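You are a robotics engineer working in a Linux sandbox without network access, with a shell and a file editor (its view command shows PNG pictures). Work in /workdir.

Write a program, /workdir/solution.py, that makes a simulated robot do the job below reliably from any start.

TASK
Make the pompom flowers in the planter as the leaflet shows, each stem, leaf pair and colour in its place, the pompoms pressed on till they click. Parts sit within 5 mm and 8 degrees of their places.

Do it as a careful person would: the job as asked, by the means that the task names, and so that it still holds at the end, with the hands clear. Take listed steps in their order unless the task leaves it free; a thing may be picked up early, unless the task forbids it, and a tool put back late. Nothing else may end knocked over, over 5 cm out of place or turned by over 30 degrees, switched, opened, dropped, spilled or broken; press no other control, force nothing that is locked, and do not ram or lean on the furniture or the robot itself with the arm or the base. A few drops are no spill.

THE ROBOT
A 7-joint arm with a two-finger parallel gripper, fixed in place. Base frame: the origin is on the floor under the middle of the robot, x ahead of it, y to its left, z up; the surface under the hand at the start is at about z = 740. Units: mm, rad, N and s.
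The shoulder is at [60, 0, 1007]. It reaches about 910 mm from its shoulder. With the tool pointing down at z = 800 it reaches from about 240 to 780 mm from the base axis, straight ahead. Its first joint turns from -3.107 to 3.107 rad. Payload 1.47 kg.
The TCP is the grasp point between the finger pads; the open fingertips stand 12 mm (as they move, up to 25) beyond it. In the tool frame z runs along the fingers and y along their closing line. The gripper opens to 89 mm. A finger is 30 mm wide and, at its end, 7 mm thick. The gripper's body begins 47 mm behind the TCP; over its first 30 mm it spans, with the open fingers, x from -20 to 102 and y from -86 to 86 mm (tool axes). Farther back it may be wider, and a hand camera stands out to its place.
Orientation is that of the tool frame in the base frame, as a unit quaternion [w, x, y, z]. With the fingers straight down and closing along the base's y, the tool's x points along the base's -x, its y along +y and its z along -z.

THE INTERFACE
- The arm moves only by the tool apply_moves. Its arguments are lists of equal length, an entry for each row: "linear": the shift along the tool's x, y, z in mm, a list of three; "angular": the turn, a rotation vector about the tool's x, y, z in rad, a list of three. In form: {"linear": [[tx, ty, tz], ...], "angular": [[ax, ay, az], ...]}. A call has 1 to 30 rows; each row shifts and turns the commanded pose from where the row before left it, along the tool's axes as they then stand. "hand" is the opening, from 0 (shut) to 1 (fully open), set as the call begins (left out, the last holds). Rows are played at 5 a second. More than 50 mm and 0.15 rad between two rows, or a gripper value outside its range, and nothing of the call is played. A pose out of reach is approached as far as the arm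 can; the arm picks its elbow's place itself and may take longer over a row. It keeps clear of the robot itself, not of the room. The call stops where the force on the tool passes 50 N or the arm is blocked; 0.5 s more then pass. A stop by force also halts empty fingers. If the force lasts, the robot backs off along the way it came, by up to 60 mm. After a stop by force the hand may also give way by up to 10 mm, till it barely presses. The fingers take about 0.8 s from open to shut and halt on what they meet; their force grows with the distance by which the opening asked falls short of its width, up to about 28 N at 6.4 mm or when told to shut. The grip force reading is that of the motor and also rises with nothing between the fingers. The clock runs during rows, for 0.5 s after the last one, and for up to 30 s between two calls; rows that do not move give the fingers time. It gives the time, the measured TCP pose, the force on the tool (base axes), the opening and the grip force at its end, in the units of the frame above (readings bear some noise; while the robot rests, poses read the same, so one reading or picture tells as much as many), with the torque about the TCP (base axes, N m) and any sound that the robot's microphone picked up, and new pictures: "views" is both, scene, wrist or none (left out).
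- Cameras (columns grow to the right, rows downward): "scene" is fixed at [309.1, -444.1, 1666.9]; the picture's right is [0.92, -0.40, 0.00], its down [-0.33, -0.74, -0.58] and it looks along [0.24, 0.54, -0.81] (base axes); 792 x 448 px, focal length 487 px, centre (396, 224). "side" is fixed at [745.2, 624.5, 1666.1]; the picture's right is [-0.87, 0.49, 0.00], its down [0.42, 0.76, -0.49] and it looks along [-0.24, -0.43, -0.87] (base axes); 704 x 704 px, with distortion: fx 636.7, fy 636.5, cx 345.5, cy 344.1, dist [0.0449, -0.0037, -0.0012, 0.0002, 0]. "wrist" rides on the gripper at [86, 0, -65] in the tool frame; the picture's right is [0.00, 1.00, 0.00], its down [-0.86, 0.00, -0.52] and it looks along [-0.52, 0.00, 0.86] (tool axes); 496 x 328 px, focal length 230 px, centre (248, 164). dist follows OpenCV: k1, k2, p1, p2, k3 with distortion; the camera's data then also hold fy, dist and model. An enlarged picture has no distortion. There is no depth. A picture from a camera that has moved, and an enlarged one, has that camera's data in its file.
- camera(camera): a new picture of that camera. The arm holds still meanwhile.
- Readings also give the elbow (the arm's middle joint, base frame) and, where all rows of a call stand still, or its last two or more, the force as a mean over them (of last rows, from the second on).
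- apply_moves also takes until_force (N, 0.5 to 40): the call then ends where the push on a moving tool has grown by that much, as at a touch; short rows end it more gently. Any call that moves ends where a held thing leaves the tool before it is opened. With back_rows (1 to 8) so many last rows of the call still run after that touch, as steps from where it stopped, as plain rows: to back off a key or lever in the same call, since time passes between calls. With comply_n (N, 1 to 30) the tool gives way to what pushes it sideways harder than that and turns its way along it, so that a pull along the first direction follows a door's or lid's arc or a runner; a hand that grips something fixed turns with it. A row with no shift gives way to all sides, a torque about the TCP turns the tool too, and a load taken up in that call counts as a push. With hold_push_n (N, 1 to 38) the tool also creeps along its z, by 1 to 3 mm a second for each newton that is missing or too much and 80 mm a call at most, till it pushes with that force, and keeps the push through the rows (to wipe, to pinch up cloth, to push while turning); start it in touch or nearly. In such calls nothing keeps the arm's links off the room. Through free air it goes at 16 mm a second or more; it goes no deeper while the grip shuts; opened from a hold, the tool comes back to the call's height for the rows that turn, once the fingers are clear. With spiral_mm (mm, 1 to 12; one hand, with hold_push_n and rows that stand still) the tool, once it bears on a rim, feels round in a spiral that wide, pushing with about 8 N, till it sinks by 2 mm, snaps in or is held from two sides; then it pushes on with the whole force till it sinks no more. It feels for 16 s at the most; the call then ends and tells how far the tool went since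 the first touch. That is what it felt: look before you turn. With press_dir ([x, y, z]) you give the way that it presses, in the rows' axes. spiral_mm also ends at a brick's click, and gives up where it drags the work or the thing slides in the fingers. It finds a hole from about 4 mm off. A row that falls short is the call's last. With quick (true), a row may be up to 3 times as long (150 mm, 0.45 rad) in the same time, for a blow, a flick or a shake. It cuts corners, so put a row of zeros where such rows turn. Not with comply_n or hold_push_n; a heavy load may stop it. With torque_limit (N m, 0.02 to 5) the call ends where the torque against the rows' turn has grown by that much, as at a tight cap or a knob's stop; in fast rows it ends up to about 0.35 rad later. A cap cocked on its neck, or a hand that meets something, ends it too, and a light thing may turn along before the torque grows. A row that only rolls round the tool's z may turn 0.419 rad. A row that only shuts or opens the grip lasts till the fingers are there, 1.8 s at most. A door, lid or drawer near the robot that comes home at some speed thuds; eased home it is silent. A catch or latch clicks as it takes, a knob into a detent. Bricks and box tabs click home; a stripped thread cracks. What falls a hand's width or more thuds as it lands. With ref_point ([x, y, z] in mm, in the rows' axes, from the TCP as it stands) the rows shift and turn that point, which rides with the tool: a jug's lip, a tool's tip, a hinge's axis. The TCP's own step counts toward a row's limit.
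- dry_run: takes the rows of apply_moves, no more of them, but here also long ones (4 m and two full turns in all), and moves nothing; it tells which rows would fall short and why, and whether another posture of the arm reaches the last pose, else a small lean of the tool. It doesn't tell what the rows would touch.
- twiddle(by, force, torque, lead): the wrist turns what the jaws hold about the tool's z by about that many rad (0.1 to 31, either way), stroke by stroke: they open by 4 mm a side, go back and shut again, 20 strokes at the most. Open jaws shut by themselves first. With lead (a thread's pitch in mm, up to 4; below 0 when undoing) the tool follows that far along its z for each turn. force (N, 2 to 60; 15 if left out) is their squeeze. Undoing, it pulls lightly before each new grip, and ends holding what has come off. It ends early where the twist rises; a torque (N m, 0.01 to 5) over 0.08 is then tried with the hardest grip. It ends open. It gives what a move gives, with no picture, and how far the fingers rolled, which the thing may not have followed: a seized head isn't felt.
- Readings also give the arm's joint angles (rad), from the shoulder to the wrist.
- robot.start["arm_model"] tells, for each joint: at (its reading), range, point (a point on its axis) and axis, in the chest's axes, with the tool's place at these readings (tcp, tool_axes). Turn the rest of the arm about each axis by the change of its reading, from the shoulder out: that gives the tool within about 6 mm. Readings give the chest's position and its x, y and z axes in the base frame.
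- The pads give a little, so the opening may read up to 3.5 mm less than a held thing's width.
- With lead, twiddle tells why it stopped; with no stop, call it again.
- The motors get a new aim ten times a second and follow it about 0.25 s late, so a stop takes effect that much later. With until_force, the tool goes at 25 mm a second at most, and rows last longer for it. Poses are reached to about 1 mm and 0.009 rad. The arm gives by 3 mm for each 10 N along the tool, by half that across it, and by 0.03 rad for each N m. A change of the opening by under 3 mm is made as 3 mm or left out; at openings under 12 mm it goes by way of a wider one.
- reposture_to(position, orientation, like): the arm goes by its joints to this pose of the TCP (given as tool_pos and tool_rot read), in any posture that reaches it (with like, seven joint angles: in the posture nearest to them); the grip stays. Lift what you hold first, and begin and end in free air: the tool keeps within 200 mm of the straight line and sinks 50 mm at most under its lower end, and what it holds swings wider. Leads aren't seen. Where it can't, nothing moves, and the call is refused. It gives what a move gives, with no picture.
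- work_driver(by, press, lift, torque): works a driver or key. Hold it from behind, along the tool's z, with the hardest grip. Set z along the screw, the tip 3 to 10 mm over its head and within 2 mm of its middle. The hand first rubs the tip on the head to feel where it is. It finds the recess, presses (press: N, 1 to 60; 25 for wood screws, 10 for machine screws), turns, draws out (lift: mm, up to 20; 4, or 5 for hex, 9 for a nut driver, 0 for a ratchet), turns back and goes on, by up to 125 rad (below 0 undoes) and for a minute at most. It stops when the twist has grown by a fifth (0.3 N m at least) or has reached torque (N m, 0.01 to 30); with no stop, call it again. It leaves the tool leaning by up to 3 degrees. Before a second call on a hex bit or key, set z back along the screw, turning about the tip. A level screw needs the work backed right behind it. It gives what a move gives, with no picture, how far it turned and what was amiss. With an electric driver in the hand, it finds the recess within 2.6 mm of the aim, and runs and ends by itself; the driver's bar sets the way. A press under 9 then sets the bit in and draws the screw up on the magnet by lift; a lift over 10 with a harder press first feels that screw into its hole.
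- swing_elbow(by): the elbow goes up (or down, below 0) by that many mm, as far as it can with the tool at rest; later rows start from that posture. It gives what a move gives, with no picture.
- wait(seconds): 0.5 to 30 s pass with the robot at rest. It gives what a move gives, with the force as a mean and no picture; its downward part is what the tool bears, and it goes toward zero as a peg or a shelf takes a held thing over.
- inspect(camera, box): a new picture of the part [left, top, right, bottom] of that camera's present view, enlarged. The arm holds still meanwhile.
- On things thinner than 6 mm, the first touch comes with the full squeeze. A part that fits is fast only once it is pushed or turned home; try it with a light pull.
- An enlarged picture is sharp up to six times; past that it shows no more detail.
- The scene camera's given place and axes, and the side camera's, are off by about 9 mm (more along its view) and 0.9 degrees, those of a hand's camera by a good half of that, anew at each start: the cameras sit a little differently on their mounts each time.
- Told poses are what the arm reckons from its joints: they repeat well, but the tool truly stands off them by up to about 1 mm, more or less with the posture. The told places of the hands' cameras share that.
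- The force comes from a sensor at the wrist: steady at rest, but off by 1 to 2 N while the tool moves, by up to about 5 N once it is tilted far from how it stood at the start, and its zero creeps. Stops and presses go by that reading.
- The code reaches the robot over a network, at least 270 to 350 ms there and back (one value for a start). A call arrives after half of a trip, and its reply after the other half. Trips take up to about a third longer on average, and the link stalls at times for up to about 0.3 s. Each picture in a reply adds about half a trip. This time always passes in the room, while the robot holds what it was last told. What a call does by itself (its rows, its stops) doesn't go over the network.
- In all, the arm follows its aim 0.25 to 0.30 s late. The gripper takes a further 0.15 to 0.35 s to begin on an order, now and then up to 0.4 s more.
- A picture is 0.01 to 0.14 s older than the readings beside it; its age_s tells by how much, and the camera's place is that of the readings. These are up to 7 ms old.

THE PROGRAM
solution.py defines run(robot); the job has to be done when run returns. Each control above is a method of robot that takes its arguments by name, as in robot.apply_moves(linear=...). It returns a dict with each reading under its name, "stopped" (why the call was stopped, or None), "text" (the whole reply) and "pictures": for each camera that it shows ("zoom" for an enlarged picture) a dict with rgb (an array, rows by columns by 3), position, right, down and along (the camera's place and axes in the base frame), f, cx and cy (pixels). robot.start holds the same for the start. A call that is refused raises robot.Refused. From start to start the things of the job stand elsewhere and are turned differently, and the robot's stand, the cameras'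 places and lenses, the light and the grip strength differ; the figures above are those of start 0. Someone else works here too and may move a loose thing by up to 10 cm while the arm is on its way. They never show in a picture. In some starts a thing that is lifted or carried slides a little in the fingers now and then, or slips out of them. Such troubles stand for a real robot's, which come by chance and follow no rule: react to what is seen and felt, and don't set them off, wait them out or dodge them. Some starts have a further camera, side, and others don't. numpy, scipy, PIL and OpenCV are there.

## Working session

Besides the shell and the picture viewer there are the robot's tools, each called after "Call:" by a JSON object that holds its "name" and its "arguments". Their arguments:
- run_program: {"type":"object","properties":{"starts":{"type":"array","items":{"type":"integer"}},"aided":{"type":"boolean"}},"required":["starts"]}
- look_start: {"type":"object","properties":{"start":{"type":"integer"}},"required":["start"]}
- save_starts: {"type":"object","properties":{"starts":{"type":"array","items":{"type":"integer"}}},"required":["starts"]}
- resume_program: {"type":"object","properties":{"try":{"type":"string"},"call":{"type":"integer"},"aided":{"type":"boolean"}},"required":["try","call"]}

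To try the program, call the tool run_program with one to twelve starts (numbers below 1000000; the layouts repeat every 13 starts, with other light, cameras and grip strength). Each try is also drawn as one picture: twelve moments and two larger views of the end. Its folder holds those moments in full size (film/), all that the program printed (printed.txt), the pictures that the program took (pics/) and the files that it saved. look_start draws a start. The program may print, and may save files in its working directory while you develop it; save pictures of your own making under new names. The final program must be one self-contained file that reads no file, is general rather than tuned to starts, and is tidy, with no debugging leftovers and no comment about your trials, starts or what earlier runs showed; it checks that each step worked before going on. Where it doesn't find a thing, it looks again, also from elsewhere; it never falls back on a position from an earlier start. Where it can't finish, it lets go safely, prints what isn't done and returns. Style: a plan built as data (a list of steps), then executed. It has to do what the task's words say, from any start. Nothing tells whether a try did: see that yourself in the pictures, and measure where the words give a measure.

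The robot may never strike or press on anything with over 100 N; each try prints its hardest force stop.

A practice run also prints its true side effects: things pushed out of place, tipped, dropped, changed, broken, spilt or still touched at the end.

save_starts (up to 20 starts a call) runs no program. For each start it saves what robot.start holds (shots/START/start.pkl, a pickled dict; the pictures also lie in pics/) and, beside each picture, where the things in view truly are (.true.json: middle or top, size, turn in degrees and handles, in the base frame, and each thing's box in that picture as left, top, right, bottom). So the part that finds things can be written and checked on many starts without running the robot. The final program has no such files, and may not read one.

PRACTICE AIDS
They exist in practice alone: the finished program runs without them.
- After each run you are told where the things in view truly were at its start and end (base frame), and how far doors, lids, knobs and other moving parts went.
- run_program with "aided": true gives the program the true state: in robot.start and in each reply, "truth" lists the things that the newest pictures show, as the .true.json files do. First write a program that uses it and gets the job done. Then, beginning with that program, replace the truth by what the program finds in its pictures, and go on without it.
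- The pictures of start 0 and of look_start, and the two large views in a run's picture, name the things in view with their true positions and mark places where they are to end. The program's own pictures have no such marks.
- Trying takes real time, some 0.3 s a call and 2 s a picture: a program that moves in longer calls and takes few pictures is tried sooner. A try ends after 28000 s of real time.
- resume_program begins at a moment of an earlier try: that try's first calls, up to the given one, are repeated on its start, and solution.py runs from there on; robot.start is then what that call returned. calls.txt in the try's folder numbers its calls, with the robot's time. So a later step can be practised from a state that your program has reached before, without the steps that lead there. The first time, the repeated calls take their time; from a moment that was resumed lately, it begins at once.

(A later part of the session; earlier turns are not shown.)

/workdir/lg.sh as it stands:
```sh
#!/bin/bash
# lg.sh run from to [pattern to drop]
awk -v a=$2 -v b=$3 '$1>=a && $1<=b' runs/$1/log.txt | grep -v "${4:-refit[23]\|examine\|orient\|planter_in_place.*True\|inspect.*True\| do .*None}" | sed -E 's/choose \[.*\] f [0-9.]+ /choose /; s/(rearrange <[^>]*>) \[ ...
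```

Call:
{"name": "run_program", "arguments": {"starts": [156,157,158,159,160,161,162,163,164,165,167,168], "aided": true}}

```text
start 156: the program ran to its end; ended at 2398 s after 953 calls; force stops 0; side effects: none; picture: runs/029_start156/film.png
truly, at the start (base frame, mm): wooden planter middle [526.0, 86.0, 765.0], turned 122.0 degrees; medium stem middle [562.0, 318.0, 807.0], turned -94.0 degrees; leaf pair middle [743.0, 449.0, 756.0], turned 7.0 degrees; long stem middle [729.0, 307.0, 823.0], turned -94.0 degrees; leaf pair middle [692.0, 344.0, 756.0], turned -2.0 degrees; short stem middle [674.0, 310.0, 790.0], turned -94.0 degrees; long stem middle [506.0, 322.0, 823.0], turned -94.0 degrees; leaf pair middle [665.0, 450.0, 756.0], turned -125.0 degrees; medium stem middle [618.0, 314.0, 807.0], turned -94.0 degrees; leaf pair middle [532.0, 475.0, 756.0], turned 65.0 degrees; pompom head middle [628.0, -302.0, 766.0], turned -179.0 degrees; pompom head middle [493.0, -206.0, 766.0], turned -6.0 degrees; pompom head middle [570.0, -257.0, 766.0], turned 18.0 degrees; pompom head middle [663.0, -205.0, 766.0], turned 95.0 degrees; pompom head middle [707.0, -302.0, 766.0], turned -151.0 degrees; stem board middle [622.0, 374.0, 754.0], turned -94.0 degrees
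truly, at the end (base frame, mm): wooden planter middle [526.0, 86.0, 765.0], turned 122.0 degrees; medium stem middle [459.0, 191.0, 827.0], turned -112.0 degrees; leaf pair middle [559.0, 34.0, 847.0], turned 88.0 degrees; long stem middle [559.0, 34.0, 843.0], turned -126.0 degrees; leaf pair middle [592.0, -19.0, 834.0], turned -22.0 degrees; short stem middle [526.0, 86.0, 810.0], turned -101.0 degrees; long stem middle [493.0, 139.0, 843.0], turned -100.0 degrees; leaf pair middle [492.0, 139.0, 847.0], turned -89.0 degrees; medium stem middle [592.0, -19.0, 827.0], turned -114.0 degrees; leaf pair middle [460.0, 191.0, 834.0], turned -24.0 degrees; pompom head middle [459.0, 191.0, 895.0], turned -126.0 degrees; pompom head middle [493.0, 139.0, 928.0], turned 46.0 degrees; pompom head middle [526.0, 86.0, 862.0], turned -99.0 degrees; pompom head middle [559.0, 34.0, 928.0], turned 117.0 degrees; pompom head middle [592.0, -19.0, 895.0], turned -58.0 degrees
250 leaf pair at hole 1: something is in the way of the leaf pair
519 blue pompom at hole 3: the blue pompom isn't where it was
953 All five flowers are built.
turns 1 calls 953 pics 290 sim 2398 real 1489 cpu 126

start 157: the program ran to its end; ended at 2322 s after 903 calls; force stops 0; side effects: none; picture: runs/029_start157/film.png
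truly, at the start (base frame, mm): wooden planter middle [573.0, -73.0, 765.0], turned 21.0 degrees; medium stem middle [566.0, 232.0, 807.0], turned -90.0 degrees; leaf pair middle [649.0, 302.0, 755.0], turned 166.0 degrees; long stem middle [734.0, 231.0, 823.0], turned -90.0 degrees; leaf pair middle [648.0, 160.0, 749.0], turned -176.0 degrees; short stem middle [678.0, 231.0, 790.0], turned -90.0 degrees; long stem middle [510.0, 232.0, 823.0], turned -90.0 degrees; leaf pair middle [584.0, 379.0, 756.0], turned 94.0 degrees; medium stem middle [622.0, 231.0, 807.0], turned -90.0 degrees; leaf pair middle [506.0, 300.0, 756.0], turned 28.0 degrees; pompom head middle [571.0, -395.0, 766.0], turned -156.0 degrees; pompom head middle [706.0, -429.0, 766.0], turned 89.0 degrees; pompom head middle [673.0, -248.0, 766.0], turned -77.0 degrees; pompom head middle [615.0, -305.0, 766.0], turned -39.0 degrees; pompom head middle [467.0, -421.0, 766.0], turned -141.0 degrees
truly, at the end (base frame, mm): wooden planter middle [573.0, -73.0, 765.0], turned 21.0 degrees; medium stem middle [688.0, -28.0, 827.0], turned -110.0 degrees; leaf pair middle [515.0, -96.0, 847.0], turned 163.0 degrees; long stem middle [515.0, -96.0, 843.0], turned -118.0 degrees; leaf pair middle [457.0, -118.0, 834.0], turned -123.0 degrees; short stem middle [573.0, -73.0, 810.0], turned -127.0 degrees; long stem middle [631.0, -50.0, 843.0], turned -137.0 degrees; leaf pair middle [631.0, -50.0, 847.0], turned -14.0 degrees; medium stem middle [457.0, -118.0, 827.0], turned -135.0 degrees; leaf pair middle [689.0, -28.0, 834.0], turned 58.0 degrees; pompom head middle [688.0, -28.0, 895.0], turned 174.0 degrees; pompom head middle [631.0, -50.0, 928.0], turned 156.0 degrees; pompom head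 middle [573.0, -73.0, 862.0], turned -90.0 degrees; pompom head middle [515.0, -96.0, 928.0], turned -98.0 degrees; pompom head middle [457.0, -118.0, 895.0], turned -140.0 degrees
903 All five flowers are built.
turns 3 calls 903 pics 235 sim 2322 real 1390 cpu 109

start 158: the program ran to its end; ended at 3447 s after 1354 calls; force stops 0; side effects: none; picture: runs/029_start158/film.png
truly, at the start (base frame, mm): wooden planter middle [511.0, 6.0, 765.0], turned 128.0 degrees; medium stem middle [567.0, 252.0, 807.0], turned -90.0 degrees; leaf pair middle [555.0, 385.0, 756.0], turned -142.0 degrees; long stem middle [735.0, 252.0, 823.0], turned -90.0 degrees; leaf pair middle [739.0, 413.0, 756.0], turned 168.0 degrees; short stem middle [679.0, 252.0, 790.0], turned -90.0 degrees; long stem middle [511.0, 252.0, 823.0], turned -90.0 degrees; leaf pair middle [636.0, 351.0, 756.0], turned -126.0 degrees; medium stem middle [623.0, 252.0, 807.0], turned -90.0 degrees; leaf pair middle [466.0, 425.0, 750.0], turned 146.0 degrees; pompom head middle [623.0, -245.0, 766.0], turned 110.0 degrees; pompom head middle [657.0, -350.0, 767.0], turned 68.0 degrees; pompom head middle [723.0, -207.0, 766.0], turned 170.0 degrees; pompom head middle [531.0, -198.0, 766.0], turned -178.0 degrees; pompom head middle [521.0, -294.0, 766.0], turned -112.0 degrees
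truly, at the end (base frame, mm): wooden planter middle [511.0, 6.0, 765.0], turned 128.0 degrees; medium stem middle [436.0, 104.0, 827.0], turned -98.0 degrees; leaf pair middle [549.0, -43.0, 847.0], turned 91.0 degrees; long stem middle [549.0, -43.0, 843.0], turned -123.0 degrees; leaf pair middle [473.0, 55.0, 847.0], turned -86.0 degrees; short stem middle [511.0, 6.0, 810.0], turned -123.0 degrees; long stem middle [474.0, 55.0, 843.0], turned -120.0 degrees; leaf pair middle [587.0, -92.0, 834.0], turned -16.0 degrees; medium stem middle [587.0, -92.0, 827.0], turned -117.0 degrees; leaf pair middle [436.0, 104.0, 834.0], turned -19.0 degrees; pompom head middle [436.0, 104.0, 895.0], turned -123.0 degrees; pompom head middle [474.0, 55.0, 928.0], turned 23.0 degrees; pompom head middle [511.0, 6.0, 862.0], turned 152.0 degrees; pompom head middle [549.0, -43.0, 928.0], turned -111.0 degrees; pompom head middle [587.0, -92.0, 895.0], turned 53.0 degrees; stem board middle [623.0, 311.0, 754.0], turned -90.0 degrees
377 leaf pair at hole 1: stopped on the way: stopped in row 10: the held thing left the tool; the commanded pose is now the measured one
1159 pink pompom at hole 2: stopped on the way: stopped in row 9: the held thing left the tool; the commanded pose is now the measured one
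1354 All five flowers are built.
turns 3 calls 1354 pics 344 sim 3447 real 2051 cpu 173

start 159: the program ran to its end; ended at 4501 s after 1806 calls; force stops 0; side effects: none; picture: runs/029_start159/film.png
truly, at the start (base frame, mm): wooden planter middle [568.0, 73.0, 765.0], turned -12.0 degrees; medium stem middle [550.0, 351.0, 807.0], turned -90.0 degrees; leaf pair middle [738.0, 425.0, 756.0], turned -155.0 degrees; long stem middle [718.0, 352.0, 823.0], turned -90.0 degrees; leaf pair middle [574.0, 509.0, 756.0], turned -101.0 degrees; short stem middle [662.0, 352.0, 790.0], turned -90.0 degrees; long stem middle [494.0, 351.0, 823.0], turned -90.0 degrees; leaf pair middle [601.0, 425.0, 756.0], turned 86.0 degrees; medium stem middle [606.0, 351.0, 807.0], turned -90.0 degrees; leaf pair middle [506.0, 496.0, 756.0], turned 91.0 degrees; pompom head middle [604.0, -79.0, 766.0], turned -136.0 degrees; pompom head middle [495.0, -158.0, 766.0], turned 93.0 degrees; pompom head middle [590.0, -208.0, 766.0], turned 106.0 degrees; pompom head middle [693.0, -106.0, 766.0], turned 180.0 degrees; pompom head middle [728.0, -229.0, 766.0], turned -101.0 degrees; pompom board middle [611.0, -169.0, 750.0], turned -92.0 degrees
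truly, at the end (base frame, mm): wooden planter middle [568.0, 73.0, 765.0], turned -12.0 degrees; medium stem middle [447.0, 99.0, 827.0], turned -122.0 degrees; leaf pair middle [507.0, 86.0, 847.0], turned 134.0 degrees; long stem middle [629.0, 60.0, 843.0], turned 88.0 degrees; leaf pair middle [629.0, 60.0, 848.0], turned 133.0 degrees; short stem middle [568.0, 73.0, 810.0], turned -113.0 degrees; long stem middle [507.0, 86.0, 843.0], turned -125.0 degrees; leaf pair middle [447.0, 99.0, 834.0], turned -156.0 degrees; medium stem middle [689.0, 47.0, 827.0], turned -123.0 degrees; leaf pair middle [689.0, 47.0, 834.0], turned 23.0 degrees; pompom head middle [447.0, 99.0, 895.0], turned -173.0 degrees; pompom head middle [507.0, 86.0, 928.0], turned 100.0 degrees; pompom head middle [568.0, 73.0, 862.0], turned 134.0 degrees; pompom head middle [629.0, 60.0, 928.0], turned 159.0 degrees; pompom head middle [689.0, 47.0, 895.0], turned 86.0 degrees
478 long stem at hole 4: the long stem doesn't go on
647 long stem at hole 4: the long stem doesn't go on
1300 orange pompom at hole 5: the orange pompom doesn't go on
1591 red pompom at hole 4: the red pompom isn't seen in its place
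1806 All five flowers are built.
turns 5 calls 1806 pics 576 sim 4501 real 2831 cpu 331

start 160: the program ran to its end; ended at 2555 s after 961 calls; force stops 0; side effects: none; picture: runs/029_start160/film.png
truly, at the start (base frame, mm): wooden planter middle [493.0, -163.0, 765.0], turned -176.0 degrees; medium stem middle [570.0, 104.0, 807.0], turned -70.0 degrees; leaf pair middle [469.0, 264.0, 749.0], turned 26.0 degrees; long stem middle [728.0, 160.0, 823.0], turned -70.0 degrees; leaf pair middle [716.0, 263.0, 756.0], turned -84.0 degrees; short stem middle [675.0, 142.0, 790.0], turned -70.0 degrees; long stem middle [517.0, 86.0, 823.0], turned -70.0 degrees; leaf pair middle [572.0, 38.0, 749.0], turned -163.0 degrees; medium stem middle [623.0, 123.0, 807.0], turned -70.0 degrees; leaf pair middle [633.0, 269.0, 756.0], turned 121.0 degrees; pompom head middle [611.0, -338.0, 766.0], turned -163.0 degrees; pompom head middle [502.0, -388.0, 766.0], turned -166.0 degrees; pompom head middle [604.0, -413.0, 766.0], turned 174.0 degrees; pompom head middle [491.0, -631.0, 761.0], turned 175.0 degrees; pompom head middle [692.0, -417.0, 766.0], turned 133.0 degrees; stem board middle [602.0, 179.0, 754.0], turned -70.0 degrees
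truly, at the end (base frame, mm): wooden planter middle [493.0, -163.0, 765.0], turned -176.0 degrees; medium stem middle [617.0, -154.0, 827.0], turned -94.0 degrees; leaf pair middle [556.0, -159.0, 847.0], turned -33.0 degrees; long stem middle [431.0, -168.0, 843.0], turned -108.0 degrees; leaf pair middle [431.0, -168.0, 847.0], turned 150.0 degrees; short stem middle [493.0, -163.0, 810.0], turned -94.0 degrees; long stem middle [555.0, -159.0, 843.0], turned -90.0 degrees; leaf pair middle [370.0, -173.0, 834.0], turned -140.0 degrees; medium stem middle [370.0, -173.0, 827.0], turned -106.0 degrees; leaf pair middle [617.0, -154.0, 834.0], turned -140.0 degrees; pompom head middle [617.0, -154.0, 895.0], turned -148.0 degrees; pompom head middle [555.0, -159.0, 928.0], turned -171.0 degrees; pompom head middle [493.0, -163.0, 862.0], turned -122.0 degrees; pompom head middle [431.0, -168.0, 928.0], turned -28.0 degrees; pompom head middle [370.0, -173.0, 895.0], turned 138.0 degrees
961 All five flowers are built.
turns 2 calls 961 pics 239 sim 2555 real 1540 cpu 108

start 161: the program ran to its end; ended at 2607 s after 979 calls; force stops 0; side effects: none; picture: runs/029_start161/film.png
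truly, at the start (base frame, mm): wooden planter middle [538.0, -8.0, 765.0], turned -167.0 degrees; medium stem middle [572.0, 314.0, 807.0], turned -89.0 degrees; leaf pair middle [621.0, 489.0, 751.0], turned 105.0 degrees; long stem middle [740.0, 317.0, 823.0], turned -89.0 degrees; leaf pair middle [610.0, 401.0, 756.0], turned 45.0 degrees; short stem middle [684.0, 316.0, 790.0], turned -89.0 degrees; long stem middle [516.0, 312.0, 823.0], turned -89.0 degrees; leaf pair middle [589.0, 240.0, 749.0], turned 18.0 degrees; medium stem middle [628.0, 315.0, 807.0], turned -89.0 degrees; leaf pair middle [523.0, 453.0, 756.0], turned -92.0 degrees; pompom head middle [618.0, -307.0, 766.0], turned -147.0 degrees; pompom head middle [543.0, -194.0, 766.0], turned 8.0 degrees; pompom head middle [749.0, -167.0, 766.0], turned -95.0 degrees; pompom head middle [626.0, -205.0, 766.0], turned -127.0 degrees; pompom head middle [734.0, -268.0, 766.0], turned 37.0 degrees; stem board middle [627.0, 375.0, 754.0], turned -89.0 degrees
truly, at the end (base frame, mm): wooden planter middle [538.0, -8.0, 765.0], turned -167.0 degrees; medium stem middle [658.0, 20.0, 827.0], turned -120.0 degrees; leaf pair middle [478.0, -23.0, 848.0], turned 157.0 degrees; long stem middle [477.0, -23.0, 843.0], turned 6.0 degrees; leaf pair middle [417.0, -37.0, 834.0], turned -133.0 degrees; short stem middle [538.0, -8.0, 810.0], turned -117.0 degrees; long stem middle [598.0, 6.0, 843.0], turned -126.0 degrees; leaf pair middle [598.0, 6.0, 847.0], turned -24.0 degrees; medium stem middle [417.0, -36.0, 827.0], turned -122.0 degrees; leaf pair middle [658.0, 20.0, 834.0], turned -131.0 degrees; pompom head middle [658.0, 20.0, 895.0], turned -119.0 degrees; pompom head middle [598.0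, 6.0, 928.0], turned 54.0 degrees; pompom head middle [538.0, -8.0, 862.0], turned -87.0 degrees; pompom head middle [477.0, -23.0, 928.0], turned -73.0 degrees; pompom head middle [417.0, -36.0, 895.0], turned 34.0 degrees; pompom board middle [605.0, -224.0, 750.0], turned -90.0 degrees
294 leaf pair at hole 5: something is in the way of the leaf pair
979 All five flowers are built.
turns 1 calls 979 pics 270 sim 2606 real 1548 cpu 118

start 162: the program ran to its end; ended at 2672 s after 1013 calls; force stops 0; side effects: none; picture: runs/029_start162/film.png
truly, at the start (base frame, mm): wooden planter middle [531.0, 50.0, 765.0], turned 54.0 degrees; medium stem middle [565.0, 291.0, 807.0], turned -86.0 degrees; leaf pair middle [580.0, 439.0, 756.0], turned 134.0 degrees; long stem middle [733.0, 304.0, 823.0], turned -86.0 degrees; leaf pair middle [492.0, 407.0, 756.0], turned 73.0 degrees; short stem middle [677.0, 299.0, 790.0], turned -86.0 degrees; long stem middle [509.0, 287.0, 823.0], turned -86.0 degrees; leaf pair middle [520.0, 322.0, 756.0], turned 7.0 degrees; medium stem middle [621.0, 295.0, 807.0], turned -86.0 degrees; leaf pair middle [735.0, 376.0, 756.0], turned 176.0 degrees; pompom head middle [592.0, -224.0, 766.0], turned -16.0 degrees; pompom head middle [708.0, -94.0, 761.0], turned 177.0 degrees; pompom head middle [656.0, -292.0, 766.0], turned -169.0 degrees; pompom head middle [731.0, -218.0, 766.0], turned -21.0 degrees; pompom head middle [513.0, -390.0, 761.0], turned 172.0 degrees
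truly, at the end (base frame, mm): wooden planter middle [531.0, 50.0, 765.0], turned 54.0 degrees; medium stem middle [604.0, 150.0, 827.0], turned -92.0 degrees; leaf pair middle [568.0, 100.0, 847.0], turned 20.0 degrees; long stem middle [494.0, 0.0, 843.0], turned -103.0 degrees; leaf pair middle [457.0, -50.0, 834.0], turned -91.0 degrees; short stem middle [531.0, 50.0, 810.0], turned -114.0 degrees; long stem middle [568.0, 100.0, 843.0], turned -104.0 degrees; leaf pair middle [604.0, 151.0, 834.0], turned 89.0 degrees; medium stem middle [457.0, -50.0, 827.0], turned -125.0 degrees; leaf pair middle [494.0, 0.0, 847.0], turned 20.0 degrees; pompom head middle [604.0, 150.0, 895.0], turned 28.0 degrees; pompom head middle [568.0, 100.0, 928.0], turned 125.0 degrees; pompom head middle [531.0, 50.0, 862.0], turned -90.0 degrees; pompom head middle [494.0, 0.0, 928.0], turned -2.0 degrees; pompom head middle [457.0, -50.0, 895.0], turned -166.0 degrees
271 leaf pair at hole 1: the fingers missed the leaf pair
1013 All five flowers are built.
turns 2 calls 1013 pics 280 sim 2672 real 1619 cpu 131

start 163: the program ran to its end; ended at 2677 s after 1019 calls; force stops 0; side effects: none; picture: runs/029_start163/film.png
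truly, at the start (base frame, mm): wooden planter middle [497.0, 33.0, 765.0], turned 173.0 degrees; medium stem middle [556.0, 306.0, 807.0], turned -80.0 degrees; leaf pair middle [543.0, 359.0, 756.0], turned -10.0 degrees; long stem middle [721.0, 337.0, 823.0], turned -80.0 degrees; leaf pair middle [612.0, 442.0, 756.0], turned -126.0 degrees; short stem middle [666.0, 327.0, 790.0], turned -80.0 degrees; long stem middle [501.0, 296.0, 823.0], turned -80.0 degrees; leaf pair middle [499.0, 451.0, 756.0], turned -89.0 degrees; medium stem middle [611.0, 317.0, 807.0], turned -80.0 degrees; leaf pair middle [673.0, 271.0, 750.0], turned 35.0 degrees; pompom head middle [749.0, -201.0, 766.0], turned 98.0 degrees; pompom head middle [488.0, -299.0, 766.0], turned 143.0 degrees; pompom head middle [778.0, -55.0, 761.0], turned 108.0 degrees; pompom head middle [609.0, -246.0, 766.0], turned 148.0 degrees; pompom head middle [627.0, -449.0, 761.0], turned 145.0 degrees; stem board middle [600.0, 376.0, 754.0], turned -80.0 degrees
truly, at the end (base frame, mm): wooden planter middle [497.0, 33.0, 765.0], turned 173.0 degrees; medium stem middle [374.0, 48.0, 827.0], turned -94.0 degrees; leaf pair middle [374.0, 48.0, 834.0], turned 29.0 degrees; long stem middle [559.0, 25.0, 843.0], turned -99.0 degrees; leaf pair middle [436.0, 40.0, 847.0], turned 137.0 degrees; short stem middle [497.0, 33.0, 810.0], turned -115.0 degrees; long stem middle [436.0, 40.0, 843.0], turned -99.0 degrees; leaf pair middle [559.0, 25.0, 847.0], turned 136.0 degrees; medium stem middle [620.0, 17.0, 827.0], turned -117.0 degrees; leaf pair middle [620.0, 17.0, 834.0], turned -151.0 degrees; pompom head middle [374.0, 48.0, 895.0], turned 85.0 degrees; pompom head middle [436.0, 40.0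, 928.0], turned 166.0 degrees; pompom head middle [497.0, 33.0, 862.0], turned 178.0 degrees; pompom head middle [559.0, 25.0, 928.0], turned -159.0 degrees; pompom head middle [620.0, 17.0, 895.0], turned -27.0 degrees
589 blue pompom at hole 3: the blue pompom isn't where it was
1019 All five flowers are built.
turns 2 calls 1019 pics 296 sim 2677 real 1609 cpu 122

start 164: the program ran to its end; ended at 2817 s after 1103 calls; force stops 0; side effects: none; picture: runs/029_start164/film.png
truly, at the start (base frame, mm): wooden planter middle [552.0, 69.0, 765.0], turned -56.0 degrees; medium stem middle [549.0, 301.0, 807.0], turned -87.0 degrees; leaf pair middle [703.0, 463.0, 756.0], turned -123.0 degrees; long stem middle [716.0, 308.0, 823.0], turned -87.0 degrees; leaf pair middle [624.0, 435.0, 756.0], turned 15.0 degrees; short stem middle [660.0, 306.0, 790.0], turned -87.0 degrees; long stem middle [493.0, 298.0, 823.0], turned -87.0 degrees; leaf pair middle [582.0, 370.0, 756.0], turned 121.0 degrees; medium stem middle [605.0, 303.0, 807.0], turned -87.0 degrees; leaf pair middle [517.0, 433.0, 756.0], turned 94.0 degrees; pompom head middle [730.0, -73.0, 761.0], turned -166.0 degrees; pompom head middle [603.0, -271.0, 766.0], turned 142.0 degrees; pompom head middle [542.0, -107.0, 761.0], turned -135.0 degrees; pompom head middle [374.0, -349.0, 761.0], turned 157.0 degrees; pompom head middle [555.0, -463.0, 761.0], turned 112.0 degrees; pompom board middle [621.0, -244.0, 750.0], turned -90.0 degrees
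truly, at the end (base frame, mm): wooden planter middle [552.0, 69.0, 765.0], turned -56.0 degrees; medium stem middle [483.0, 172.0, 827.0], turned -96.0 degrees; leaf pair middle [586.0, 18.0, 847.0], turned 89.0 degrees; long stem middle [586.0, 18.0, 843.0], turned -102.0 degrees; leaf pair middle [517.0, 121.0, 847.0], turned 86.0 degrees; short stem middle [552.0, 69.0, 810.0], turned -108.0 degrees; long stem middle [517.0, 121.0, 843.0], turned -106.0 degrees; leaf pair middle [483.0, 172.0, 834.0], turned -18.0 degrees; medium stem middle [621.0, -34.0, 827.0], turned -123.0 degrees; leaf pair middle [621.0, -34.0, 834.0], turned -21.0 degrees; pompom head middle [483.0, 172.0, 895.0], turned -125.0 degrees; pompom head middle [517.0, 121.0, 928.0], turned -175.0 degrees; pompom head middle [552.0, 69.0, 862.0], turned -158.0 degrees; pompom head middle [586.0, 18.0, 928.0], turned -136.0 degrees; pompom head middle [621.0, -34.0, 895.0], turned 70.0 degrees
757 orange pompom at hole 5: the orange pompom doesn't go on
1103 All five flowers are built.
turns 1 calls 1103 pics 312 sim 2817 real 1767 cpu 129

start 165: the program ran to its end; ended at 2798 s after 1140 calls; force stops 0; side effects: none; picture: runs/029_start165/film.png
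truly, at the start (base frame, mm): wooden planter middle [536.0, -3.0, 765.0], turned 152.0 degrees; medium stem middle [554.0, 206.0, 807.0], turned -87.0 degrees; leaf pair middle [557.0, 127.0, 749.0], turned -172.0 degrees; long stem middle [722.0, 216.0, 823.0], turned -87.0 degrees; leaf pair middle [640.0, 387.0, 752.0], turned -69.0 degrees; short stem middle [666.0, 213.0, 790.0], turned -87.0 degrees; long stem middle [498.0, 203.0, 823.0], turned -87.0 degrees; leaf pair middle [532.0, 369.0, 756.0], turned 95.0 degrees; medium stem middle [610.0, 210.0, 807.0], turned -87.0 degrees; leaf pair middle [732.0, 346.0, 756.0], turned -153.0 degrees; pompom head middle [517.0, -338.0, 766.0], turned -41.0 degrees; pompom head middle [574.0, -169.0, 761.0], turned 172.0 degrees; pompom head middle [632.0, -402.0, 766.0], turned -24.0 degrees; pompom head middle [791.0, -343.0, 760.0], turned -18.0 degrees; pompom head middle [501.0, -437.0, 766.0], turned 135.0 degrees; pompom board middle [565.0, -377.0, 750.0], turned -96.0 degrees
truly, at the end (base frame, mm): wooden planter middle [536.0, -3.0, 765.0], turned 152.0 degrees; medium stem middle [427.0, 55.0, 827.0], turned -94.0 degrees; leaf pair middle [646.0, -61.0, 834.0], turned -172.0 degrees; long stem middle [591.0, -32.0, 843.0], turned -97.0 degrees; leaf pair middle [482.0, 26.0, 848.0], turned -66.0 degrees; short stem middle [536.0, -3.0, 810.0], turned -104.0 degrees; long stem middle [482.0, 26.0, 843.0], turned -106.0 degrees; leaf pair middle [427.0, 55.0, 834.0], turned 8.0 degrees; medium stem middle [646.0, -61.0, 827.0], turned -116.0 degrees; leaf pair middle [591.0, -32.0, 847.0], turned 116.0 degrees; pompom head middle [427.0, 55.0, 895.0], turned -59.0 degrees; pompom head middle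 [482.0, 26.0, 928.0], turned 38.0 degrees; pompom head middle [536.0, -3.0, 862.0], turned 9.0 degrees; pompom head middle [591.0, -32.0, 928.0], turned 37.0 degrees; pompom head middle [646.0, -61.0, 895.0], turned 132.0 degrees
559 leaf pair at hole 2: the leaf pair isn't seen in the fingers
1140 All five flowers are built.
turns 3 calls 1140 pics 353 sim 2798 real 1718 cpu 148

start 167: the program ran to its end; ended at 2625 s after 1040 calls; force stops 0; side effects: none; picture: runs/029_start167/film.png
truly, at the start (base frame, mm): wooden planter middle [564.0, 18.0, 765.0], turned -174.0 degrees; medium stem middle [550.0, 306.0, 807.0], turned -90.0 degrees; leaf pair middle [563.0, 237.0, 749.0], turned -178.0 degrees; long stem middle [718.0, 307.0, 823.0], turned -90.0 degrees; leaf pair middle [764.0, 402.0, 750.0], turned 71.0 degrees; short stem middle [662.0, 307.0, 790.0], turned -90.0 degrees; long stem middle [494.0, 306.0, 823.0], turned -90.0 degrees; leaf pair middle [565.0, 492.0, 749.0], turned -154.0 degrees; medium stem middle [606.0, 307.0, 807.0], turned -90.0 degrees; leaf pair middle [474.0, 422.0, 756.0], turned 101.0 degrees; pompom head middle [405.0, -368.0, 760.0], turned -157.0 degrees; pompom head middle [694.0, -214.0, 766.0], turned -94.0 degrees; pompom head middle [518.0, -144.0, 766.0], turned 170.0 degrees; pompom head middle [619.0, -226.0, 766.0], turned 27.0 degrees; pompom head middle [699.0, -132.0, 766.0], turned 175.0 degrees; stem board middle [606.0, 367.0, 754.0], turned -90.0 degrees
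truly, at the end (base frame, mm): wooden planter middle [564.0, 18.0, 765.0], turned -174.0 degrees; medium stem middle [688.0, 32.0, 827.0], turned -108.0 degrees; leaf pair middle [626.0, 25.0, 847.0], turned 151.0 degrees; long stem middle [503.0, 12.0, 843.0], turned -108.0 degrees; leaf pair middle [441.0, 5.0, 834.0], turned 42.0 degrees; short stem middle [564.0, 18.0, 810.0], turned -118.0 degrees; long stem middle [626.0, 25.0, 843.0], turned -131.0 degrees; leaf pair middle [503.0, 12.0, 847.0], turned 150.0 degrees; medium stem middle [441.0, 5.0, 827.0], turned -127.0 degrees; leaf pair middle [688.0, 32.0, 834.0], turned 39.0 degrees; pompom head middle [688.0, 32.0, 895.0], turned -99.0 degrees; pompom head middle [626.0, 25.0, 928.0], turned -52.0 degrees; pompom head middle [564.0, 18.0, 862.0], turned 176.0 degrees; pompom head middle [503.0, 12.0, 928.0], turned 80.0 degrees; pompom head middle [441.0, 5.0, 895.0], turned -166.0 degrees
295 leaf pair at hole 5: the leaf pair isn't where it was
1040 All five flowers are built.
turns 3 calls 1040 pics 285 sim 2624 real 1639 cpu 129

start 168: the program ran to its end; ended at 2274 s after 881 calls; force stops 0; side effects: none; picture: runs/029_start168/film.png
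truly, at the start (base frame, mm): wooden planter middle [582.0, 30.0, 765.0], turned 154.0 degrees; medium stem middle [550.0, 202.0, 807.0], turned -89.0 degrees; leaf pair middle [519.0, 272.0, 756.0], turned -107.0 degrees; long stem middle [718.0, 204.0, 823.0], turned -89.0 degrees; leaf pair middle [671.0, 332.0, 756.0], turned 103.0 degrees; short stem middle [662.0, 203.0, 790.0], turned -89.0 degrees; long stem middle [494.0, 202.0, 823.0], turned -89.0 degrees; leaf pair middle [678.0, 273.0, 756.0], turned 174.0 degrees; medium stem middle [606.0, 203.0, 807.0], turned -89.0 degrees; leaf pair middle [493.0, 366.0, 756.0], turned -172.0 degrees; pompom head middle [626.0, -433.0, 766.0], turned 12.0 degrees; pompom head middle [492.0, -246.0, 766.0], turned 153.0 degrees; pompom head middle [686.0, -319.0, 766.0], turned -83.0 degrees; pompom head middle [749.0, -319.0, 766.0], turned -89.0 degrees; pompom head middle [561.0, -546.0, 761.0], turned -156.0 degrees
truly, at the end (base frame, mm): wooden planter middle [582.0, 30.0, 765.0], turned 154.0 degrees; medium stem middle [470.0, 84.0, 827.0], turned -95.0 degrees; leaf pair middle [470.0, 84.0, 834.0], turned -173.0 degrees; long stem middle [638.0, 4.0, 843.0], turned -107.0 degrees; leaf pair middle [637.0, 4.0, 848.0], turned 120.0 degrees; short stem middle [582.0, 30.0, 810.0], turned -105.0 degrees; long stem middle [526.0, 57.0, 843.0], turned -117.0 degrees; leaf pair middle [526.0, 57.0, 847.0], turned 120.0 degrees; medium stem middle [693.0, -24.0, 827.0], turned -115.0 degrees; leaf pair middle [693.0, -24.0, 834.0], turned -172.0 degrees; pompom head middle [470.0, 84.0, 895.0], turned 11.0 degrees; pompom head middle [526.0, 57.0, 928.0], turned -168.0 degrees; pompom head middle [582.0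, 30.0, 862.0], turned -34.0 degrees; pompom head middle [638.0, 4.0, 928.0], turned -55.0 degrees; pompom head middle [693.0, -24.0, 895.0], turned 34.0 degrees
603 orange pompom at hole 5: stopped on the way: stopped in row 12: the held thing left the tool; the commanded pose is now the measured one
881 All five flowers are built.
turns 2 calls 881 pics 249 sim 2274 real 1360 cpu 105
```

```bash
cd /workdir; ./lg.sh 029_start159 0 480 "refit[23]\|examine\|orient\|inspect\|planter_in\|check_row\|free\|choose" | grep -v "== adv" | cut -c1-200 | head -90
```

```text
 33 68 calibrate [568.3 78.8 790. ] -> [568. 74.2 790. ] (from 16, cpu 1.1)
 55 123 survey -> None (from 8, cpu 12.3)
 61 139 locate short stem -> <short stem [661.4 352.8 790.7] tilt 0.2 err[-0.6 0.8 0.7] tilt 0> (from 55, cpu 1.1)
 66 153 refit1 share 0.98 len 98 q 0.87 moved [ 0.4 -0.1 -0. ] turned [0. 0. 0.] <short stem [661.7 352.7 790.6] tilt 0.2 err[-0.3 0.7 0.6] tilt 0>
 72 164 take <short stem [661.4 352.8 790.7] tilt 0.2 err[ 0.4 0.8 -49.3] tilt 0> <grip w8 o25 cost 2.0 at [ 0. -0. 81.1] axis [ 0. -0. -100.]> -> None (from 61)
 77 176 refit1 share 1.00 len 54 q 0.85 moved [-0.5 -0. -0.1] turned [-0.1 0.7 0. ] <short stem [567.5 74.2 874.8] tilt 0.4 err[-0.5 0.2 -0.2] tilt 0>
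 77 176 aim short stem@0 V77 -> [[567.8 73.9 790. ] [0. 0. 1.]] (from 77)
 81 183 ! [569.9 74.3 869.3] F [0.2, 0.0, -0.3] op 8.1 touch
 82 187 lower [567.8 73.9 790. ] [0. 0. 1.] 24.00 -> [24.09 False] (from 77)
 86 194 refit1 share 0.90 len 87 q 0.79 moved [-0.1 -0.3 -0.6] turned [ 0.1 -0. -0. ] <short stem [567.9 73.9 810.1] tilt 0.1 err[-0.1 0.9 -0.9] tilt 0>
 104 232 locate medium stem -> <medium stem [549.2 351.8 807.2] tilt 0.4 err[0.2 0.8 0.2] tilt 0> (from 98, cpu 1.3)
 109 243 refit1 share 0.96 len 136 q 0.86 moved [ 0.1 0.2 -0. ] turned [0.1 0.1 0. ] <medium stem [549.3 352.1 807.1] tilt 0.2 err[0.3 1.1 0.1] tilt 0>
 115 255 take <medium stem [549.2 351.8 807.2] tilt 0.4 err[ 0.2 -0.2 -48.8] tilt 1> <grip w8 o25 cost 2.0 at [ 0. 0. 114.1] axis [ 0. 0. -100.]> -> None (from 104)
 120 266 refit1 share 1.00 len 110 q 0.81 moved [-0.9 0.5 -0.3] turned [-0.4 0.7 0. ] <medium stem [445.6 100.9 891.1] tilt 1.2 err[-0.4 0.9 0.1] tilt 1>
 120 266 aim medium stem@-2 V120 -> [[446.7 100.3 790. ] [0. 0. 1.]] (from 120)
 124 275 ! [448.9 100.6 880.2] F [0.4, 0.0, 0.3] op 8.1 touch
 124 275 lower [446.7 100.3 790. ] [0. 0. 1.] 24.00 -> [24.22 True] (from 120)
 128 282 refit1 share 0.90 len 122 q 0.82 moved [-0.3 -0.7 -0.5] turned [ 0. -0.2 0. ] <medium stem [446.5 99.7 826.6] tilt 0.2 err[-0.5 0.7 -0.4] tilt 0>
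 220 470 survey -> None (from 134, cpu 17.4)
 226 484 locate medium stem -> <medium stem [605.5 352.8 807.1] tilt 0.6 err[0.5 1.8 0.1] tilt 0> (from 128, cpu 19.8)
 231 500 refit1 share 0.97 len 134 q 0.84 moved [ 0.3 -0.1 -0. ] turned [0. 0. 0.1] <medium stem [605.8 352.6 807.1] tilt 0.5 err[0.8 1.6 0.1] tilt 0>
 237 511 take <medium stem [605.5 352.8 807.1] tilt 0.6 err[ 0.5 0.8 -49.9] tilt 0> <grip w8 o25 cost 2.0 at [ -0. -0. 114.1] axis [ -0. -0. -100.]> -> None (from 226)
 242 522 refit1 share 1.00 len 104 q 0.74 moved [-1. 0.2 -0.2] turned [-0.1 1. -0. ] <medium stem [688.2 48.2 891.8] tilt 0.8 err[ 0.2 1.2 -0.2] tilt 0>
 242 522 aim medium stem@2 V242 -> [[688.9 47.8 790. ] [0. 0. 1.]] (from 242)
 246 532 ! [690.7 47.2 880.2] F [0.7, -0.3, 0.1] op 8.1 touch
 246 532 lower [688.9 47.8 790. ] [0. 0. 1.] 24.00 -> [24.23 True] (from 242)
 250 538 refit1 share 0.95 len 120 q 0.83 moved [-0.5 -0.5 -0.7] turned [ 0.2 -0.2 0. ] <medium stem [688.6 47.5 826.5] tilt 0.3 err[-0.4 0.5 -0.5] tilt 0>
 353 749 survey -> None (from 274, cpu 16.2)
 359 761 locate long stem -> <long stem [493. 352. 823.7] tilt 0.1 err[-0. 1. 0.7] tilt 0> (from 268, cpu 18.9)
 364 774 refit1 share 0.97 len 172 q 0.88 moved [ 0.4 0.1 -0.1] turned [ 0. 0.1 -0.1] <long stem [493.4 352.1 823.6] tilt 0.1 err[0.4 1.1 0.6] tilt 0>
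 370 785 take <long stem [493. 352. 823.7] tilt 0.1 err[ -0. 1. -50.3] tilt 0> <grip w8 o25 cost 2.0 at [ 0. -0. 147.1] axis [ 0. -0. -100.]> -> None (from 359)
 375 797 refit1 share 0.79 len 152 q 0.74 moved [-0.6 0.2 -0.2] turned [-0.1 0.3 -0.1] <long stem [506.3 87.7 907.6] tilt 0.4 err[-0.7 0.7 -0.4] tilt 0>
 375 797 aim long stem@-1 V375 -> [[507.3 87.1 790. ] [0. 0. 1.]] (from 375)
 379 806 ! [509.7 86.4 912.9] F [0.8, 0.0, 0.0] op 8.1 touch
 379 806 lower [507.3 87.1 790. ] [0. 0. 1.] 24.00 -> [24.08 True] (from 375)
 383 813 refit1 share 0.90 len 158 q 0.79 moved [-0.1 -0.3 -1. ] turned [ 0.1 0. -0. ] <long stem [507.2 87. 842.6] tilt 0.1 err[-0.8 1. -1.4] tilt 0>
 389 825 locate long stem -> <long stem [716.8 353.1 823.7] tilt 0.1 err[-0.2 1.1 0.7] tilt 0> (from 383, cpu 1.0)
 394 837 refit1 share 1.00 len 141 q 0.82 moved [ 0.1 -0.2 -0. ] turned [0. 0.1 0. ] <long stem [716.9 352.9 823.6] tilt 0.2 err[-0.1 0.9 0.6] tilt 0>
 400 849 take <long stem [716.8 353.1 823.7] tilt 0.1 err[ -1.2 1.1 -51.3] tilt 0> <grip w8 o25 cost 2.3 at [-22.8 0. 145.1] axis [ 17. -0. -98.]> -> None (from 389)
 405 860 refit1 share 0.72 len 111 q 0.56 moved [-0.3 -0.2 -0.1] turned [-0. 0.3 0. ] <long stem [628.8 61.2 922.4] tilt 0.2 err[-0.2 0.2 0.4] tilt 1>
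 405 860 SLID [-5.8 -0.5 10. ] <long stem [623.8 60.9 911.7] tilt 1.5 err[ -5.2 -0.1 -10.3] tilt 1>
 405 860 aim long stem@1 V405 -> [[628.5 60.9 790. ] [0. 0. 1.]] (from 405)
 407 869 refit1 share 0.98 len 158 q 0.81 moved [-0.3 0.3 0.1] turned [ 0.1 0.1 -0. ] <long stem [628.2 61.4 922.9] tilt 0.2 err[ -5.8 0.4 -11.1] tilt 1>
 407 869 aim long stem@1 V407 -> [[628.5 61. 790. ] [0. 0. 1.]] (from 407)
 411 878 ! [634.7 61.4 936.3] F [1.0, -0.3, 0.2] op 8.1 touch
 412 880 ! [635. 61.5 935.9] F [0.7, -0.3, -0.3] op 8.1 touch
 412 880 lower [628.5 61. 790. ] [0. 0. 1.] 24.00 -> [10.82 True] (from 407)
 416 886 refit1 share 0.85 len 122 q 0.73 moved [ 0. -0.4 -0.2] turned [0. 0. 0.] <long stem [628.8 60.9 933. ] tilt 0.4 err[-4.2 -0.1 -0. ] tilt 3>
 416 886 aim long stem@1 V416 -> [[628.4 60.8 790. ] [0. 0. 1.]] (from 416)
 420 896 ! [633.9 61.3 923.8] F [0.8, -0.5, -0.3] op 8.1 touch
 421 897 ! [634.2 61.2 923.7] F [0.3, -0.3, 0.1] op 8.1 touch
 421 897 lower [628.4 60.8 790. ] [0. 0. 1.] 24.00 -> [12.90 True] (from 416)
 425 903 refit1 share 0.65 len 99 q 0.48 moved [-0.1 0.2 -0.2] turned [-0. 0. -0.] <long stem [629.2 61.5 919.8] tilt 0.3 err[-4.8 0.5 11.8] tilt 3>
 425 903 SLID [-7.5 -0.2 21.4] <long stem [625.7 61.1 897.6] tilt 0.2 err[ -8.3 0.1 -10.4] tilt 3>
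 425 903 aim long stem@1 V425 -> [[628.6 60.8 790. ] [0. 0. 1.]] (from 425)
 429 919 ! [639.5 61.8 935.8] F [0.8, -0.3, 0.4] op 8.1 touch
 430 921 ! [639.4 62.2 935.7] F [0.8, -0.3, 0.3] op 8.1 touch
 430 921 lower [630.1 61. 790. ] [0. 0. 1.] 24.00 -> [10.98 True] (from 425)
 434 927 refit1 share 0.83 len 112 q 0.72 moved [-0.4 -0.2 -0.1] turned [-0.1 0.4 0. ] <long stem [628.2 61.3 933.5] tilt 0.4 err[-6.8 -0.7 -0.5] tilt 5>
 434 927 aim long stem@1 V434 -> [[628.6 60.7 790. ] [0. 0. 1.]] (from 434)
 438 936 ! [635.7 62.3 926. ] F [0.6, -0.5, 0.4] op 8.1 touch
 439 938 ! [636.2 61.8 925.9] F [-0.1, -0.6, 0.8] op 8.1 touch
 439 938 lower [627. 60.5 790. ] [0. 0. 1.] 24.00 -> [10.30 True] (from 434)
 443 943 refit1 share 0.70 len 104 q 0.49 moved [ 0.3 0.2 -0.2] turned [-0.2 -0.4 -0. ] <long stem [629.1 61.2 918.2] tilt 0.4 err[-6.9 0.2 9.2] tilt 4>
 443 943 SLID [-4.8 -0.3 16.9] <long stem [628.4 61.1 900.9] tilt 1.0 err[-7.6 0.1 -8.1] tilt 4>
 443 943 aim long stem@1 V443 -> [[628.5 60.8 790. ] [0. 0. 1.]] (from 443)
 447 958 ! [639.3 60.2 935.7] F [0.6, -0.1, 0.5] op 8.1 touch
 448 960 ! [639.3 60.1 935.4] F [0.7, 0.1, 0.3] op 8.1 touch
 448 960 lower [628.7 59.2 790. ] [0. 0. 1.] 24.00 -> [8.61 True] (from 443)
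 452 966 refit1 share 0.83 len 108 q 0.70 moved [-0.5 -0.1 -0.1] turned [-0.1 0.4 0. ] <long stem [628.4 61.2 930.6] tilt 0.5 err[-6.6 -0.8 -0.4] tilt 5>
 452 966 aim long stem@1 V452 -> [[628.5 60.7 790. ] [0. 0. 1.]] (from 452)
 456 975 ! [635.8 62.8 926.2] F [0.8, -0.4, 0.5] op 8.1 touch
 457 976 ! [635.6 63.1 926.1] F [0.4, -1.6, 0.5] op 8.1 touch
 457 976 lower [628.2 62.3 790. ] [0. 0. 1.] 24.00 -> [9.93 True] (from 452)
 461 982 refit1 share 0.74 len 92 q 0.50 moved [-0.2 0.1 -0.1] turned [-0.1 0.1 -0. ] <long stem [628. 61.7 931.9] tilt 0.4 err[-6. -0.3 8.9] tilt 5>
 461 982 SLID [-6.4 -0.1 16. ] <long stem [627.1 61.6 915. ] tilt 1.7 err[-6.9 -0.4 -8. ] tilt 5>
 461 982 aim long stem@1 V461 -> [[628.5 61. 790. ] [0. 0. 1.]] (from 461)
 463 992 refit1 share 0.93 len 120 q 0.76 moved [-0.1 -0.1 -0.1] turned [-0. 0.2 -0. ] <long stem [628.2 60.6 922.8] tilt 0.3 err[-6.8 -0.4 -8.2] tilt 3>
 463 992 aim long stem@1 V463 -> [[628.4 60.9 790. ] [0. 0. 1.]] (from 463)
 467 1001 ! [638. 63.4 935.8] F [0.6, -0.2, 0.3] op 8.1 touch
 468 1003 ! [638.1 63.2 935.8] F [0.6, 0.0, 0.1] op 8.1 touch
 468 1003 lower [631.5 61.4 790. ] [0. 0. 1.] 24.00 -> [8.21 True] (from 463)
 472 1009 refit1 share 0.83 len 105 q 0.71 moved [-0. 0.4 -0.1] turned [ 0.1 0. -0. ] <long stem [628.5 61.4 930.7] tilt 0.2 err[-6.5 0.4 -0.3] tilt 4>
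 472 1009 aim long stem@1 V472 -> [[628.6 61.2 790. ] [0. 0. 1.]] (from 472)
 476 1018 ! [632.3 61.3 922.9] F [0.6, -0.2, 0.4] op 8.1 touch
 477 1020 ! [632.4 61. 922.8] F [0.0, -0.5, 0.0] op 8.1 touch
 477 1020 lower [625.5 60.7 790. ] [0. 0. 1.] 24.00 -> [13.60 True] (from 472)
 478 1023 PRINT long stem at hole 4: the long stem doesn't go on
```

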